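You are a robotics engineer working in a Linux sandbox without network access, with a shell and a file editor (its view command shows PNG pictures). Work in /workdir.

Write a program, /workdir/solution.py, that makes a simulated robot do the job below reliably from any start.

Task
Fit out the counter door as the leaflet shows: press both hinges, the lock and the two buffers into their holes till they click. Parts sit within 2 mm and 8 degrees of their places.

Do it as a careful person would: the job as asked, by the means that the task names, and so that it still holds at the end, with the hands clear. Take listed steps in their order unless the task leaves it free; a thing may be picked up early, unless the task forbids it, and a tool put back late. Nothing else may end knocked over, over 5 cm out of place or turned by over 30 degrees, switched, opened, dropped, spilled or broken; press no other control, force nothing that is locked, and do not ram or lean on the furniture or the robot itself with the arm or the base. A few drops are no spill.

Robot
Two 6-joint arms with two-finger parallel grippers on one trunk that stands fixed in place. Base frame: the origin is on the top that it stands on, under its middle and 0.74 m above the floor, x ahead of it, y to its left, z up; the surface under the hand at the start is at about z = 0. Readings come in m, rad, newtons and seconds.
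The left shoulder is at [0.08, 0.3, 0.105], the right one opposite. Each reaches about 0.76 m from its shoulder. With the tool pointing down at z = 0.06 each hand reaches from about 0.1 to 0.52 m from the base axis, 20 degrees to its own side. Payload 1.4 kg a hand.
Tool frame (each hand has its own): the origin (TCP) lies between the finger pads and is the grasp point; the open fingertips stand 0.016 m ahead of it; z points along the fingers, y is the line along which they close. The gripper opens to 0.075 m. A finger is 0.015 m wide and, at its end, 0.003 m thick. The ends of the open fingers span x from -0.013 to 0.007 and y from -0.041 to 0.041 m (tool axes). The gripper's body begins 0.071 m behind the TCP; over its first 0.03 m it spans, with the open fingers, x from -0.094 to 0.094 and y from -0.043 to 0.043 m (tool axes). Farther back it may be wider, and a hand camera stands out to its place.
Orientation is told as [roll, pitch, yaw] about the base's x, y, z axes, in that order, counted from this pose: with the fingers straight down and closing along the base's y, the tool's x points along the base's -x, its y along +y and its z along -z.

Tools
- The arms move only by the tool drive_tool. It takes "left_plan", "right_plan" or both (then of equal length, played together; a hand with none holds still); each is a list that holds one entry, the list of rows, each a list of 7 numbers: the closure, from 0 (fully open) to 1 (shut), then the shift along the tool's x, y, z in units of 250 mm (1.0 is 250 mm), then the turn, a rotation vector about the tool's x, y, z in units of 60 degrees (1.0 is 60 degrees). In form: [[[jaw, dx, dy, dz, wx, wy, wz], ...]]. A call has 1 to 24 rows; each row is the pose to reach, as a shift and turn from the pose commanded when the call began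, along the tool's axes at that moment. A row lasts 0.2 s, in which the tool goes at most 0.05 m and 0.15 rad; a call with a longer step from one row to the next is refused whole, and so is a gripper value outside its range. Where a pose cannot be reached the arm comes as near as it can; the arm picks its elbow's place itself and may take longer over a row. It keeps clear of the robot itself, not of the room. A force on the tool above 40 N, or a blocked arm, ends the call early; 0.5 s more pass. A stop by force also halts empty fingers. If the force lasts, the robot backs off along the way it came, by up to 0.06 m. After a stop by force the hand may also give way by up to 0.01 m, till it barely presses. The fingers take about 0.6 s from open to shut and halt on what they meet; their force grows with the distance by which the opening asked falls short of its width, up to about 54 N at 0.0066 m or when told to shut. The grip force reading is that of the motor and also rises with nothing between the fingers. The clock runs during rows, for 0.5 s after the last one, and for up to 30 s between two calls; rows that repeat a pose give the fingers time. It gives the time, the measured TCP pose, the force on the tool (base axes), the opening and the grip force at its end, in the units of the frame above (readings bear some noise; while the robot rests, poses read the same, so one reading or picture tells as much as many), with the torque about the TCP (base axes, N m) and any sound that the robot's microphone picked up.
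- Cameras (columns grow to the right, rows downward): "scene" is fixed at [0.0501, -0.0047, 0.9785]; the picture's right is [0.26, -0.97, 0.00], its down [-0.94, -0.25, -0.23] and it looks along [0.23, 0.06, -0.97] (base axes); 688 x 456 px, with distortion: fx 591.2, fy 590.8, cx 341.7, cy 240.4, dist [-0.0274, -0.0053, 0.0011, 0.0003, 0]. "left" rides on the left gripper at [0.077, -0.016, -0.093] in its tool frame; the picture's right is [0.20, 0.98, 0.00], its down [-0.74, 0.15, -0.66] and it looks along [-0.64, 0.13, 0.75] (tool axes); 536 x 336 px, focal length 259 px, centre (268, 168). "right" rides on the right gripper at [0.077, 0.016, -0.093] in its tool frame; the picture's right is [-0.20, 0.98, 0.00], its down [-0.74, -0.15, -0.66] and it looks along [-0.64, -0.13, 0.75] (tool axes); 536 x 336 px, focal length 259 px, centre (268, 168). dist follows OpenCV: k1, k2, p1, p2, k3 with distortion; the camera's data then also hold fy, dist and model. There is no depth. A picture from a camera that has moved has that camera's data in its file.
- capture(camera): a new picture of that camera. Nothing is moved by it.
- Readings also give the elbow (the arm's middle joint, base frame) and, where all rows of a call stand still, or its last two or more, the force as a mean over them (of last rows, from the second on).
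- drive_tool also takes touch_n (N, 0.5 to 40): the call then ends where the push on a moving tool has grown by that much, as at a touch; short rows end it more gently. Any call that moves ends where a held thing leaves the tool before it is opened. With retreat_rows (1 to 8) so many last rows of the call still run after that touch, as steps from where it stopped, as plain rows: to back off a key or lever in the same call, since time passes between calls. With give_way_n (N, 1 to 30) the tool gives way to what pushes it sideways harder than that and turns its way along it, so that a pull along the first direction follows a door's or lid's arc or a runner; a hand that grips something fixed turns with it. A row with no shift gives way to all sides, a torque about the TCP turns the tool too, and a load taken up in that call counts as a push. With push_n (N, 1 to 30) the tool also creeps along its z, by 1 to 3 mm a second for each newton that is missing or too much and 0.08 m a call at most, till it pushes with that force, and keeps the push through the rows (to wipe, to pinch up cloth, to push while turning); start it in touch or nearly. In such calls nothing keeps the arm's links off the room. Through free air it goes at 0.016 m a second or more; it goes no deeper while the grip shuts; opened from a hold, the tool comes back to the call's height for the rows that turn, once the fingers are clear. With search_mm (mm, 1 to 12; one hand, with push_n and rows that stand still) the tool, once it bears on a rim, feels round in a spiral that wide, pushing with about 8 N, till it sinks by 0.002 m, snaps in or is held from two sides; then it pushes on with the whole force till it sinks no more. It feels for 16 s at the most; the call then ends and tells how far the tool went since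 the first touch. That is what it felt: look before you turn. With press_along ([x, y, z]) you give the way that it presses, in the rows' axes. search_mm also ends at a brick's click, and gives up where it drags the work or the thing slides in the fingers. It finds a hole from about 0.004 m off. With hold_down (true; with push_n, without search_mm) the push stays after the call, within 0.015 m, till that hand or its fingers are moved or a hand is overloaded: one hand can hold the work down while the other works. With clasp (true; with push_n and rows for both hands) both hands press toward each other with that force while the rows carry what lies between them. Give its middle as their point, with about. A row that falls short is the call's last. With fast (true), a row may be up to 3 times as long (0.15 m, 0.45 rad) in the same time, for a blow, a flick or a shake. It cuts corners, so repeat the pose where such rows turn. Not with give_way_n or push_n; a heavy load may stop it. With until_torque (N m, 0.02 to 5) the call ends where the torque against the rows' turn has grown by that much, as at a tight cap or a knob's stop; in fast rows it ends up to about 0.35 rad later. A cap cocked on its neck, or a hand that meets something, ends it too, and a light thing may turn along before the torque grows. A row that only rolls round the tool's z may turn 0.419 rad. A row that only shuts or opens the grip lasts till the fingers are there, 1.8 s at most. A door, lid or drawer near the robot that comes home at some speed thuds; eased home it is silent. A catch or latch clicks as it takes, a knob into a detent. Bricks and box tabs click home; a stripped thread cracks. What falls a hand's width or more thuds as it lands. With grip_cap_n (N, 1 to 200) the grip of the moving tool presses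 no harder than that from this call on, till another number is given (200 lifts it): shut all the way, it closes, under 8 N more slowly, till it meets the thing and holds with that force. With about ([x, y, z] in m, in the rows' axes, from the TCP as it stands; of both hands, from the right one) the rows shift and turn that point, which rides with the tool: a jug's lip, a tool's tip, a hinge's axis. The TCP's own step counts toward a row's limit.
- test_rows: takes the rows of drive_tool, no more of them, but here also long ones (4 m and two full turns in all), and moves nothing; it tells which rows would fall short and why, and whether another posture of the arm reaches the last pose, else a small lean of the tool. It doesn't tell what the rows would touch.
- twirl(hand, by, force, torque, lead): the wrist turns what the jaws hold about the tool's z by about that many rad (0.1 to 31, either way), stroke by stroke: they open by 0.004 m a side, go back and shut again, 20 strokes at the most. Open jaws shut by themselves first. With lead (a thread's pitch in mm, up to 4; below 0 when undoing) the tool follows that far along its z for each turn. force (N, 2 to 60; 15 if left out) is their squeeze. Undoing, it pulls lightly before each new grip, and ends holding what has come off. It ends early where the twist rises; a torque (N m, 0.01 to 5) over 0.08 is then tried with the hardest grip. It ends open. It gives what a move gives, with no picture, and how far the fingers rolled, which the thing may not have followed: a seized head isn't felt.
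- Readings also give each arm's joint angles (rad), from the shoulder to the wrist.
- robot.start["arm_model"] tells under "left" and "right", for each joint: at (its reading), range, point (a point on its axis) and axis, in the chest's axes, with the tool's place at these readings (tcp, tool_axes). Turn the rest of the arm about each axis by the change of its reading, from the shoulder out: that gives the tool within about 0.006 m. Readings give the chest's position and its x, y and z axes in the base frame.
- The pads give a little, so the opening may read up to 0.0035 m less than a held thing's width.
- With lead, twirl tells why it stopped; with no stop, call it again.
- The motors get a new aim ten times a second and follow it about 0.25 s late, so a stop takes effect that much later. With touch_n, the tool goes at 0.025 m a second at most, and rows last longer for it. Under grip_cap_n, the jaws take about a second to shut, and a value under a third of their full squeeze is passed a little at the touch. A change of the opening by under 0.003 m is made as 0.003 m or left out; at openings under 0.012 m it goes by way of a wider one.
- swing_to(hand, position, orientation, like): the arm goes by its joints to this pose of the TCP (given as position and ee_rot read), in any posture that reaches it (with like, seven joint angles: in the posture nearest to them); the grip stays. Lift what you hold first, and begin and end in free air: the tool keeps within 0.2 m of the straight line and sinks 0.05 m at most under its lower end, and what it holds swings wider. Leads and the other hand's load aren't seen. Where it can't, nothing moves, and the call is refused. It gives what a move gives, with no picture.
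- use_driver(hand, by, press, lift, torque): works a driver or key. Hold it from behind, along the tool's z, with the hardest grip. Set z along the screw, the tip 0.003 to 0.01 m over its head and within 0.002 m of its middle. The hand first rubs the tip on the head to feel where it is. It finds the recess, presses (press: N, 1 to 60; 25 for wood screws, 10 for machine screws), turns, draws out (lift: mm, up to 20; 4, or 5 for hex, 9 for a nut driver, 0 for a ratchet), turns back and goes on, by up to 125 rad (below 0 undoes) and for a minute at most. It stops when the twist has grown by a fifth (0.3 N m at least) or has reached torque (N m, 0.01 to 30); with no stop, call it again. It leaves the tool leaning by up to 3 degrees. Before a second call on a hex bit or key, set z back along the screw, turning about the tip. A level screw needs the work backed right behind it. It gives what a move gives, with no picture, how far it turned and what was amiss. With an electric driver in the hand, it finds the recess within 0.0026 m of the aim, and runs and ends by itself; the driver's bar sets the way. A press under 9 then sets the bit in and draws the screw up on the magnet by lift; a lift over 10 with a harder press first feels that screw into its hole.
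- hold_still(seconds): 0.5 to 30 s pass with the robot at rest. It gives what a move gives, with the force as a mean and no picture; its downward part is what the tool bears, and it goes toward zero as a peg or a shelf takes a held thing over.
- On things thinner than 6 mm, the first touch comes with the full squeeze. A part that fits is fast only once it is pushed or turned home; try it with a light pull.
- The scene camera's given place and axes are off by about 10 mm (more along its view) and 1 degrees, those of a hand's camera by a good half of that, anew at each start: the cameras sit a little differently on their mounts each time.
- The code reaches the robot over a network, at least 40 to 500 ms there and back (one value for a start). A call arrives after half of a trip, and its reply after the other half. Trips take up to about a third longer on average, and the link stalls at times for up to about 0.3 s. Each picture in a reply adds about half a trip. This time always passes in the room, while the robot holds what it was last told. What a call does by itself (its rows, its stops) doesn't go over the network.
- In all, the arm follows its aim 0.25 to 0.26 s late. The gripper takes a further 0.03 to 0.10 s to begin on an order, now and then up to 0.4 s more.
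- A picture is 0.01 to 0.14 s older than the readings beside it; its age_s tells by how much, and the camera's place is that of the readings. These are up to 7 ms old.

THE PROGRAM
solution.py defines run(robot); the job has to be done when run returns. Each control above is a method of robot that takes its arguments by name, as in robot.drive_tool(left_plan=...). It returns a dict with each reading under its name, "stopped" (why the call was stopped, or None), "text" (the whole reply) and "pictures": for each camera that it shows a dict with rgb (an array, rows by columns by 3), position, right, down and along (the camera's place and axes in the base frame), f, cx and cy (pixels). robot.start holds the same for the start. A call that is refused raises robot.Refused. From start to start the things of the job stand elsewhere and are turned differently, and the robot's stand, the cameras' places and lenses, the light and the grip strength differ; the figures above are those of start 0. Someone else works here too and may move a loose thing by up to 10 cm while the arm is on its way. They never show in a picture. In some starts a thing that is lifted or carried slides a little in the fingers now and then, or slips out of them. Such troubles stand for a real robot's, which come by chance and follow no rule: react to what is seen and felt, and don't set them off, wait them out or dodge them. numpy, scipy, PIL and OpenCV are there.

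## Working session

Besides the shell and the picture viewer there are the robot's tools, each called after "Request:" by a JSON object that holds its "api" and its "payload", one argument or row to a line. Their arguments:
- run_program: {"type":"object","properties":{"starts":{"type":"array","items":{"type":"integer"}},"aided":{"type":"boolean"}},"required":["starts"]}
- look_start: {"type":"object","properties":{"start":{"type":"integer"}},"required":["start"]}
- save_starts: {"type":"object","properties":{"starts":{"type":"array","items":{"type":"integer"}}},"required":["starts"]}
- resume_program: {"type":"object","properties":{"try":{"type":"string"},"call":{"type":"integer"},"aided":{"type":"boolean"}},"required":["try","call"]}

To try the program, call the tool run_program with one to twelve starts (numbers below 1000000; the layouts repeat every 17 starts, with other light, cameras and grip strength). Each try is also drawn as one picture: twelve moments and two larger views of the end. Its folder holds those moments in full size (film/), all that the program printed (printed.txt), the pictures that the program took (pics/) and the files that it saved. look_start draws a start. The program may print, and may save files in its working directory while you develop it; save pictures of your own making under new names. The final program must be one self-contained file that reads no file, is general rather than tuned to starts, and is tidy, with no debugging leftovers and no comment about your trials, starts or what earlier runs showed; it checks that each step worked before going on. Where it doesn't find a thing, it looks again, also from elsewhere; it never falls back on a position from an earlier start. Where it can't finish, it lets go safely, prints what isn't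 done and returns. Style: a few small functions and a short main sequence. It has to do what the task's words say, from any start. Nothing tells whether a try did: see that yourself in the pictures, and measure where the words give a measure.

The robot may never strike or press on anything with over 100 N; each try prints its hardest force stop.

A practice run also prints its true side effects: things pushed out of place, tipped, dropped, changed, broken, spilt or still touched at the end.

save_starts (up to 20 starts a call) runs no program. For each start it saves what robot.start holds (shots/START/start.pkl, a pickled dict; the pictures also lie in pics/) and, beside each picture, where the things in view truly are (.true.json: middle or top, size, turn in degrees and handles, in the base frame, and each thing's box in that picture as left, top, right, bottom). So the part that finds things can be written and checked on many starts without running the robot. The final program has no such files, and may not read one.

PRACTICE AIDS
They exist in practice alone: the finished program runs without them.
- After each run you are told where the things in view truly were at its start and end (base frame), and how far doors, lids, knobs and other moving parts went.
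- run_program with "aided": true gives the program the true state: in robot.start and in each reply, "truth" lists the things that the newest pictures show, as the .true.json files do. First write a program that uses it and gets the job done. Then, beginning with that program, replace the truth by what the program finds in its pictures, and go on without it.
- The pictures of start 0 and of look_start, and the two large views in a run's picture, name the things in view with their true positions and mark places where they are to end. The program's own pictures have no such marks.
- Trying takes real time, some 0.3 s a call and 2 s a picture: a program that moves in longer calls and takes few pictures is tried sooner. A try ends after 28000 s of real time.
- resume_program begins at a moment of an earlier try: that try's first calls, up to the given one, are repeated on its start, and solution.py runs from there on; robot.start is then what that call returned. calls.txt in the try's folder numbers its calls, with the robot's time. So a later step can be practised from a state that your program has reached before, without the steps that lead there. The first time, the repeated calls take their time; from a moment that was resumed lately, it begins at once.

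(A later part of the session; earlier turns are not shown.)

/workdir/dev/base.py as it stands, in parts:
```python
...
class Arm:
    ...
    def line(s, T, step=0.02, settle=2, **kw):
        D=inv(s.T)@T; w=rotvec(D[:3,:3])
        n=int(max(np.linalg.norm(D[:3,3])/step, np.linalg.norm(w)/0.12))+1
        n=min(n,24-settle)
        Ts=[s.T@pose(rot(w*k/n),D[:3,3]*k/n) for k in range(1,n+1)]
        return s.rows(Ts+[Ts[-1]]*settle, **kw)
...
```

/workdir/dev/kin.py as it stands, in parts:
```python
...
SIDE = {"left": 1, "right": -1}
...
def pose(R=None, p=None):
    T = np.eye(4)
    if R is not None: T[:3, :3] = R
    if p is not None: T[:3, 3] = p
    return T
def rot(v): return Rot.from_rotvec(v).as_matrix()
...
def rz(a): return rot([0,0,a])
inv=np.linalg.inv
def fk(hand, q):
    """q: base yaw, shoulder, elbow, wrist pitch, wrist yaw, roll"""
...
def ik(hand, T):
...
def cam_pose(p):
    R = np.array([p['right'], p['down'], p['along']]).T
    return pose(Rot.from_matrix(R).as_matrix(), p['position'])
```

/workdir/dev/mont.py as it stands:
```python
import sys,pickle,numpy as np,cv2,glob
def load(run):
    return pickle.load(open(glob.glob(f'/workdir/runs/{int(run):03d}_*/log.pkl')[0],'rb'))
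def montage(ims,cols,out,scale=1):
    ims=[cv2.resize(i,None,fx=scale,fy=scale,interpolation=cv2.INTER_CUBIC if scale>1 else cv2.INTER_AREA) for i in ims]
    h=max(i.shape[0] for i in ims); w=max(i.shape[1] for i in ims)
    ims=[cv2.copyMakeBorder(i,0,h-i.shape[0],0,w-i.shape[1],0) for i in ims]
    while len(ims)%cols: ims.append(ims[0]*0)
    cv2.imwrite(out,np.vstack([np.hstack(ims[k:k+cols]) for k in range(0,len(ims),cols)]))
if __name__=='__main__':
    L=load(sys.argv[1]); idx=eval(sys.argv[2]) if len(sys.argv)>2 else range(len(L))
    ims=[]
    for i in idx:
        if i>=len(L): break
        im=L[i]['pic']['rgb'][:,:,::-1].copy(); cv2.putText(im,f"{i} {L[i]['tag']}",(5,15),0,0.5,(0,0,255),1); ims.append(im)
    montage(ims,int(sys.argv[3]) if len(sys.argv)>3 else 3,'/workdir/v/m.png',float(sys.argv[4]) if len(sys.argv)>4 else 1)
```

View /workdir/v/m.png

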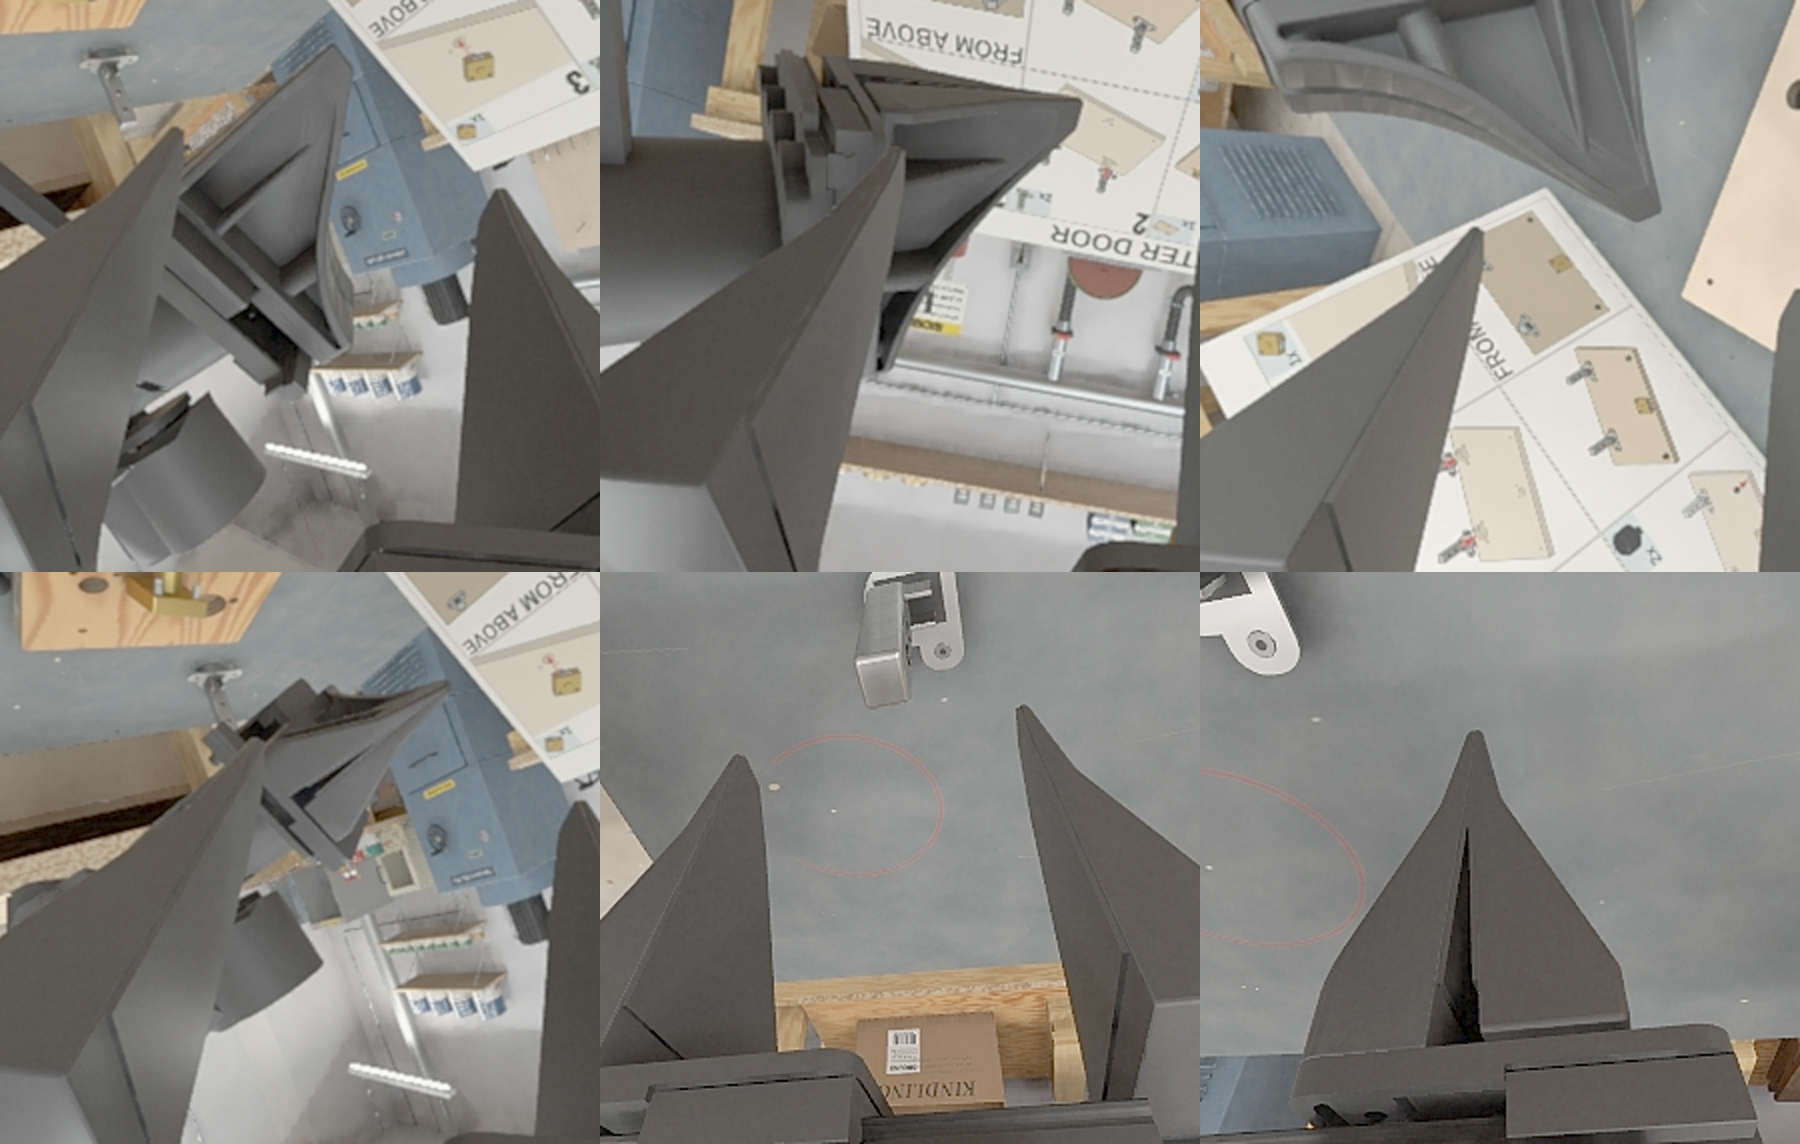

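```bash
cd /workdir/dev && cat > cal0.py <<'E'
from kin import *
from mont import *
def tw(x): return pose(rot(x[:3]),x[3:])
P0={'left':([-0.46,-0.26,-0.24,-0.61,-1.21,0.32],[0.13,-0.09,0],[-6.95,0.83,2.46],[-0.09,-0.98,-7.64],[0.61,-0.45,-0.07]),
'right':([-0.08,0.25,-0.11,1.15,1.7,-1.69],[0.4,-0.22,-0.11],[-3.44,3.94,-3.42],[0.47,5.18,-6.45],[-0.21,-0.67,0.01])}
def true_tool(h,T):
    q,mr,mt,bt,br=map(np.array,P0[h]); return tw(np.r_[np.radians(br),bt/1000])@fk(h,ik(h,T)+np.radians(q))
def mount(l):
    q,mr,mt,bt,br=map(np.array,P0[l['hand']]); return tw(np.r_[np.radians(mr),mt/1000])@inv(l['T'])@cam_pose(l['pic'])
def true_cam(l): return true_tool(l['hand'],l['T'])@mount(l)
def proj(p,X): return X[...,:2]/X[...,2:]*p['f']+[p['cx']-0.5,p['cy']-0.5]
def ap(T,X): return X@T[:3,:3].T+T[:3,3]
def rect(p,M,o,a,b,ra,rb,res=0.25,gamma=0.55,grid=10):
    xs=np.arange(*ra,res); ys=np.arange(*rb,res); A,B=np.meshgrid(xs,ys)
    X=(np.array(o)+A[...,None]*np.array(a)+B[...,None]*np.array(b))/1000
    u=proj(p,ap(M,X)).astype('f4'); im=cv2.remap((255*(p['rgb'][:,:,::-1]/255.)**gamma).astype('u1'),u[...,0],u[...,1],cv2.INTER_CUBIC)
    ov=im.copy()
    for v in range(int(np.ceil(ra[0]/grid)*grid),ra[1],grid):
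        x=int((v-ra[0])/res); cv2.line(ov,(x,0),(x,len(ys)),(0,0,255) if v==0 else (0,255,255)); cv2.putText(im,str(v),(x-8,10),0,.33,(255,0,0))
    for v in range(int(np.ceil(rb[0]/grid)*grid),rb[1],grid):
        y=int((v-rb[0])/res); cv2.line(ov,(0,y),(len(xs),y),(0,0,255) if v==0 else (0,255,255)); cv2.putText(im,str(v),(0,y),0,.33,(255,0,0))
    return cv2.addWeighted(im,.75,ov,.25,0)
E
python3 -c "
from cal0 import *
np.set_printoptions(precision=1,suppress=True)
L=load(7); ims=[]
for i,o,a in ((17,(0,0,0),(1,0,0)),(19,(0,0,0),(1,0,0)),(21,(0,0,0),(0,1,0))):
    l=L[i]; M=inv(true_cam(l))@true_tool('right',l['other']); print(inv(M)[:3,3]*1000)
    ims.append(rect(l['pic'],M,o,a,(0,0,1),(-110,50) if a[0] else (-60,60),(-130,30),0.27))
l=L[12]; print(inv(mount(l))[:3,3],mount(l)[:3,3]*1000,l['width'])
montage(ims,3,'../v/m.png')
"
```

```text
[ 29.5 188.8  39.6]
[-97.7 171.5  -3.6]
[197.  -35.2  47.1]
[-0.  -0.   0.1] [ 73.6  20.1 -96.9] 0.0701
```

View /workdir/v/m.png

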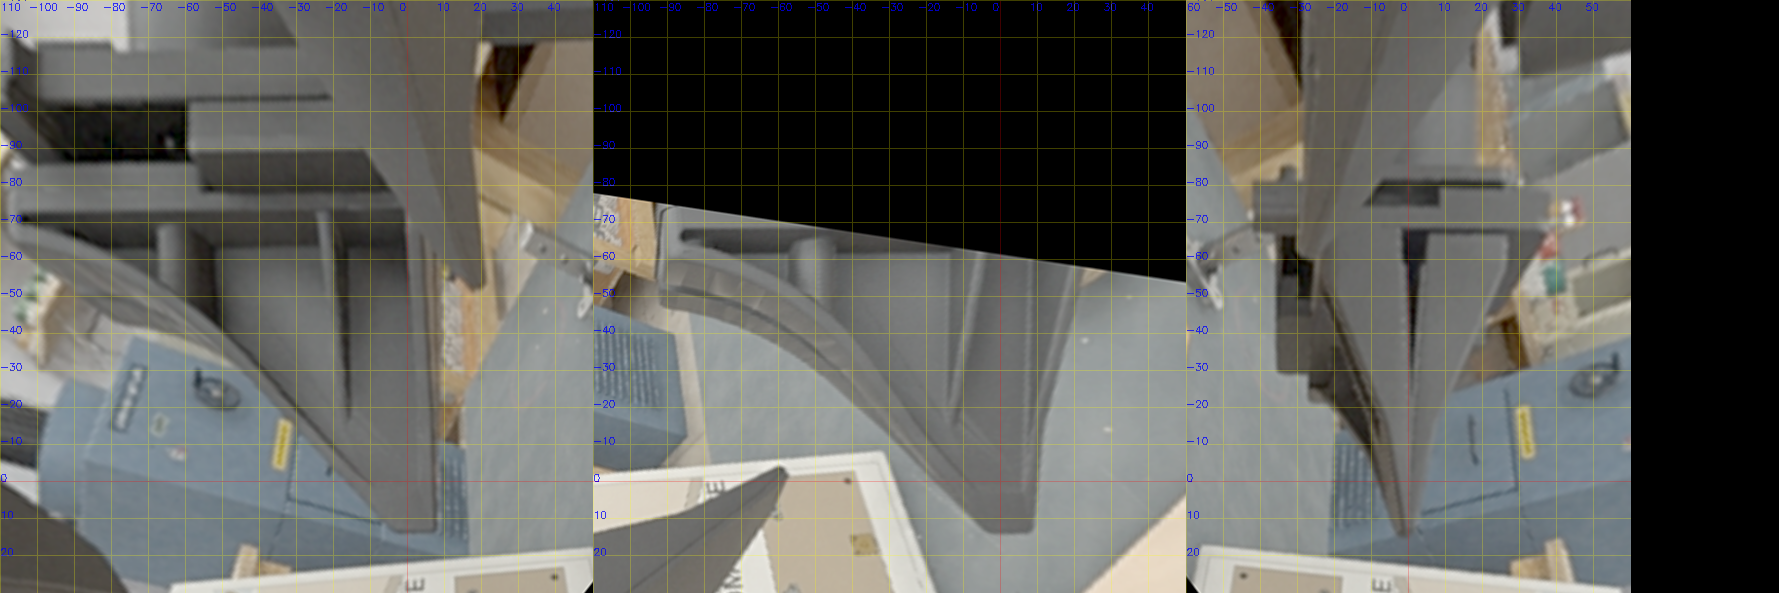

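```bash
cd /workdir
cd dev; python3 -c "
from cal0 import *
np.set_printoptions(precision=1,suppress=True)
L=load(7); ims=[]
l=L[12]; H=pose(rz(np.radians(-178)),[0.416,-0.41,0.012]); M=inv(true_cam(l))@H
ims.append(rect(l['pic'],M,(0,0,1.5),(1,0,0),(0,1,0),(-40,40),(-30,30),0.14,1,5))
L6=load(6)
l=L6[2]; H=pose(rz(np.radians(180)),[0.36,-0.255,0.018]); M=inv(true_cam(l))@H
ims.append(rect(l['pic'],M,(0,0,1.5),(1,0,0),(0,1,0),(-40,40),(-30,30),0.14,1,5))
l=L6[7]; H=pose(rz(0),[0.272,-0.232,0.018]); M=inv(true_cam(l))@H
ims.append(rect(l['pic'],M,(0,0,13),(1,0,0),(0,1,0),(-40,40),(-30,30),0.14,1,5))
l=L[9]; M=inv(true_cam(l))@true_tool('right',l['other']); print(inv(M)[:3,3]*1000)
ims.append(rect(l['pic'],M,(8,0,0),(0,0,1),(0,1,0),(-20,80),(-25,40),0.18,1,5))
l=L[6]; M=inv(true_cam(l))@true_tool('right',l['other']); print(inv(M)[:3,3]*1000)
ims.append(rect(l['pic'],M,(0,7,0),(0,0,1),(1,0,0),(-20,80),(-38,38),0.18,1,5))
l=L6[7]; H=pose(rz(np.radians(112-90)),[0.219,-0.247,0.008]); M=inv(true_cam(l))@H
ims.append(rect(l['pic'],M,(0,0,0),(1,0,0),(0,1,0),(-20,20),(-15,15),0.07,0.5,5))
montage(ims,3,'../v/m.png')
"
```

```text
[160.4 -49.6 -64.6]
[-104.9  166.7   33.6]
```

View /workdir/v/m.png

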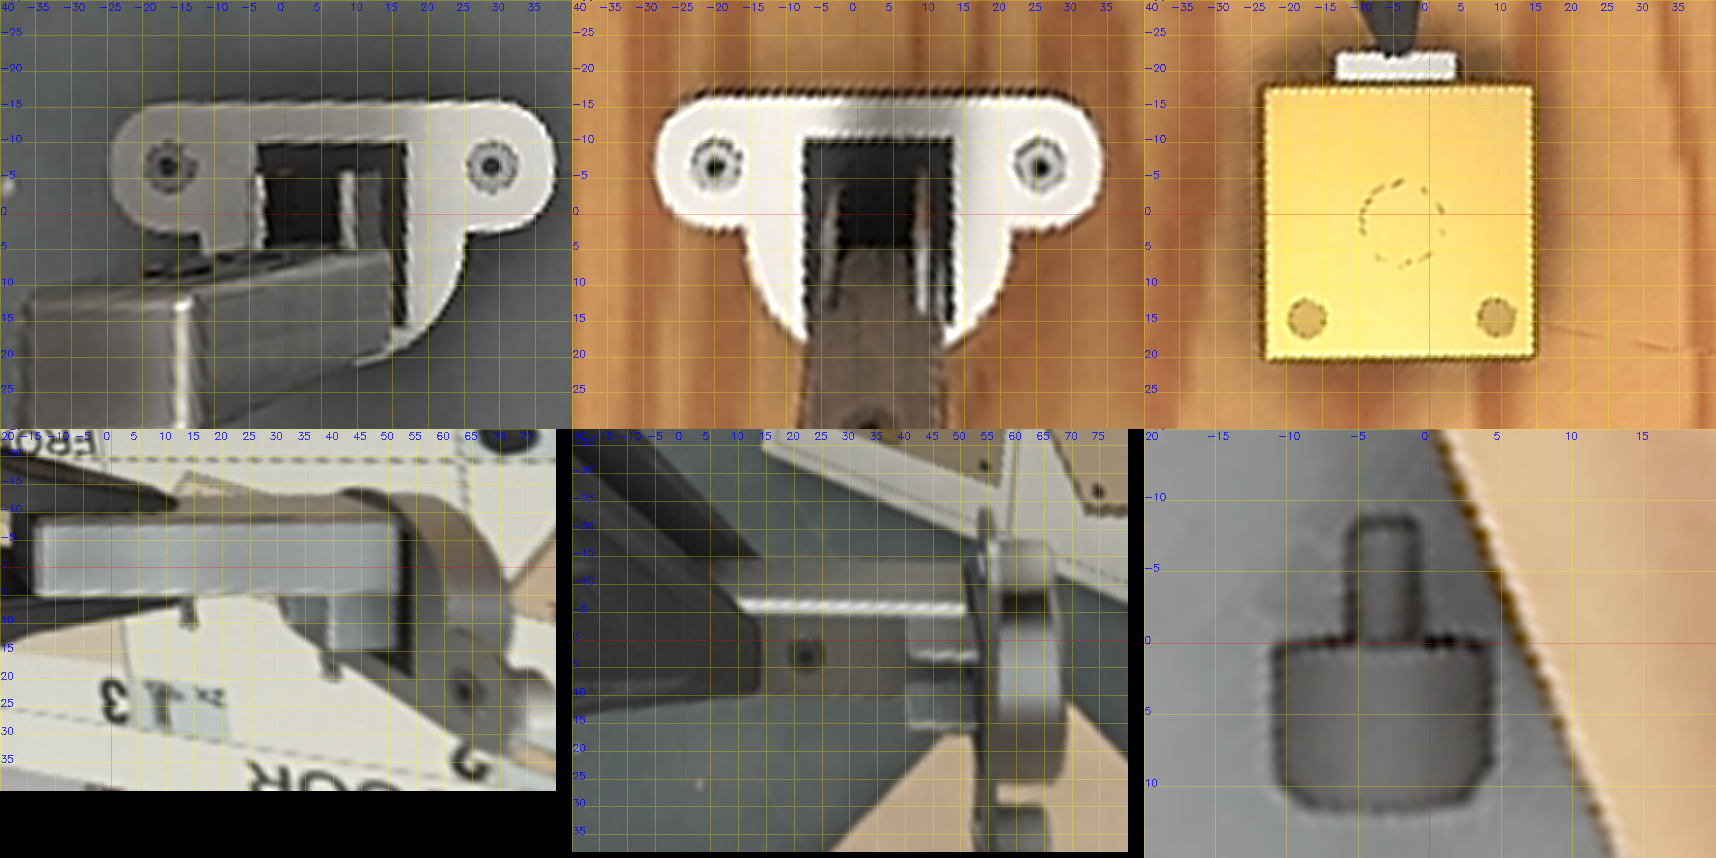

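```bash
cd /workdir/dev && cat > col.py <<'E'
from cal0 import *
import json
np.set_printoptions(precision=2,suppress=True,linewidth=200)
rows=[]
for i in range(34):
    s=pickle.load(open(f'../shots/{i}/start.pkl','rb')); tr=json.load(open(f'../shots/{i}/pics/000_scene.true.json'))['things']
    p=s['pictures']['scene']; C=cam_pose(p); im=np.log(p['rgb'].astype(float)+8)
    def samp(X):
        u=proj(p,ap(inv(C),X)).round().astype(int); ok=(u>=0).all(1)&(u[:,0]<688)&(u[:,1]<456); v=np.median(im[u[ok,1],u[ok,0]],0); return np.array([v.mean(),v[0]-v[2],v[0]-v[1]])
    g=np.stack(np.meshgrid(np.linspace(-.35,.35,9),np.linspace(-.35,.35,9),[0]),-1).reshape(-1,3)
    tab=samp(g*[.3,1.2,1]+[0.12,0,0]); o={}
    for t in tr:
        T=pose(rz(np.radians(t['yaw'])),t['centre'])
        if t['name'] in('counter door blank','lock parts board','hinge parts board'): o[t['name'][:5]]=samp(ap(T,g*t['size']+[0,0,.009]))
        if 'leaf' in t['name']: o['leaf']=samp(ap(T,np.c_[g[:,0]*.42,g[:,1]*.153-0.02,g[:,1]*.265]))
    if i%2==0: print(i,'table',tab,*[f'{k} {v-tab}' for k,v in sorted(o.items())])
for i in range(0,34,3):
    s=pickle.load(open(f'../shots/{i}/start.pkl','rb'))
    print(i,[ (lambda v:np.array([v.mean(),v[0]-v[2],v[0]-v[1]]))(np.median(np.log(s['pictures'][h]['rgb'][110:200,210:320].reshape(-1,3)+8.),0)) for h in SIDE])
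E
python3 col.py; python3 -c "
from cal0 import *
import json
ims=[]
for i in (4,8,19,21,12,29):
    s=pickle.load(open(f'../shots/{i}/start.pkl','rb')); tr=json.load(open(f'../shots/{i}/pics/000_scene.true.json'))['things']
    p=s['pictures']['scene']; C=cam_pose(p); im=p['rgb'][:,:,::-1].copy()
    t=[t for t in tr if 'leaf' in t['name']][0]; T=pose(rz(np.radians(t['yaw'])),t['centre'][:2]+[0])
    def poly(X,c): cv2.polylines(im,[(proj(p,ap(inv(C),X))*16).astype(int)],True,c,1,16,4)
    poly(ap(T,np.array([[-.21,-.0965,0],[.21,-.0965,0],[.21,.0565,.265],[-.21,.0565,.265]])),(0,0,255))
    poly(ap(T,np.array([[-.21,-.0965,0],[.21,-.0965,0],[.21,.0965,0],[-.21,.0965,0]])),(0,255,0))
    for z in (0,.1,.2,.3,.4,.5,.6): poly(np.array([[.04*np.cos(a),.04*np.sin(a),z] for a in np.linspace(0,6.28,20)]),(255,255,0))
    ims.append(im)
montage(ims,3,'../v/m.png',0.9)
"
```

```text
0 table [ 4.61 -0.11 -0.07] count [0.63 0.31 0.15] hinge [0.26 0.73 0.34] leaf [0.54 0.17 0.09] lock  [0.22 0.73 0.32]
2 table [ 4.66 -0.09 -0.07] count [0.61 0.31 0.16] hinge [0.26 0.73 0.34] leaf [0.56 0.11 0.06] lock  [0.29 0.74 0.32]
4 table [ 4.81 -0.05 -0.05] count [0.6  0.32 0.15] hinge [0.28 0.76 0.34] leaf [0.54 0.13 0.09] lock  [0.02 0.66 0.4 ]
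6 table [ 4.62 -0.16 -0.11] count [0.61 0.32 0.16] hinge [0.32 0.74 0.31] leaf [0.53 0.17 0.08] lock  [0.26 0.76 0.34]
8 table [ 4.5  -0.24 -0.16] count [0.64 0.32 0.17] hinge [0.27 0.7  0.33] leaf [0.61 0.13 0.07] lock  [0.24 0.73 0.32]
10 table [ 4.56 -0.06 -0.05] count [0.62 0.33 0.17] hinge [0.26 0.77 0.34] leaf [0.57 0.14 0.08] lock  [0.25 0.78 0.33]
12 table [ 4.67 -0.01 -0.03] count [0.67 0.29 0.16] hinge [0.38 0.74 0.32] leaf [0.7  0.09 0.07] lock  [0.34 0.74 0.33]
14 table [ 4.71 -0.07 -0.05] count [0.58 0.33 0.17] hinge [0.3  0.74 0.31] leaf [0.51 0.15 0.09] lock  [0.2  0.72 0.34]
16 table [4.78 0.1  0.03] count [0.57 0.29 0.15] hinge [0.25 0.72 0.31] leaf [0.54 0.1  0.06] lock  [0.23 0.73 0.29]
18 table [4.48 0.06 0.01] count [0.79 0.14 0.06] hinge [0.52 0.56 0.2 ] leaf [0.37 0.17 0.05] lock  [0.47 0.57 0.22]
20 table [ 4.54 -0.11 -0.05] count [0.61 0.33 0.16] hinge [0.28 0.76 0.32] leaf [0.57 0.17 0.09] lock  [0.26 0.72 0.3 ]
22 table [ 4.79 -0.12 -0.05] count [0.58 0.33 0.16] hinge [0.24 0.73 0.28] leaf [0.53 0.14 0.08] lock  [0.21 0.75 0.31]
24 table [ 4.56 -0.05 -0.06] count [0.6  0.34 0.19] hinge [0.34 0.75 0.33] leaf [0.5  0.18 0.11] lock  [0.21 0.78 0.33]
26 table [ 4.62 -0.15 -0.09] count [0.59 0.34 0.18] hinge [0.27 0.76 0.33] leaf [0.57 0.14 0.07] lock  [0.19 0.74 0.36]
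28 table [ 4.68 -0.18 -0.12] count [0.59 0.35 0.18] hinge [-0.23  0.08  0.07] leaf [0.56 0.14 0.08] lock  [0.26 0.71 0.31]
30 table [ 4.68 -0.08 -0.07] count [0.6  0.32 0.17] hinge [0.34 0.71 0.33] leaf [0.58 0.18 0.1 ] lock  [0.23 0.76 0.3 ]
32 table [ 4.76 -0.03 -0.03] count [0.57 0.3  0.15] hinge [0.26 0.7  0.28] leaf [0.55 0.11 0.07] lock  [0.12 0.83 0.39]
0 [array([ 4.58, -0.07, -0.07]), array([ 4.6 , -0.01, -0.03])]
3 [array([ 4.54, -0.05, -0.04]), array([ 4.57, -0.05, -0.05])]
6 [array([ 4.58, -0.14, -0.11]), array([ 4.58, -0.04, -0.05])]
9 [array([ 4.69, -0.13, -0.09]), array([ 4.82, -0.17, -0.12])]
12 [array([4.92, 0.68, 0.27]), array([5.06, 0.2 , 0.06])]
15 [array([ 4.71, -0.1 , -0.06]), array([ 4.55, -0.14, -0.09])]
18 [array([4.9 , 0.63, 0.23]), array([4.93, 0.11, 0.01])]
21 [array([ 4.75, -0.14, -0.08]), array([ 4.57, -0.14, -0.1 ])]
24 [array([ 4.52, -0.14, -0.1 ]), array([ 4.56, -0.02, -0.05])]
27 [array([ 4.48, -0.08, -0.06]), array([ 4.68, -0.05, -0.04])]
30 [array([ 4.78, -0.09, -0.07]), array([ 4.76, -0.21, -0.13])]
33 [array([ 4.65, -0.12, -0.09]), array([ 4.72, -0.13, -0.09])]
```

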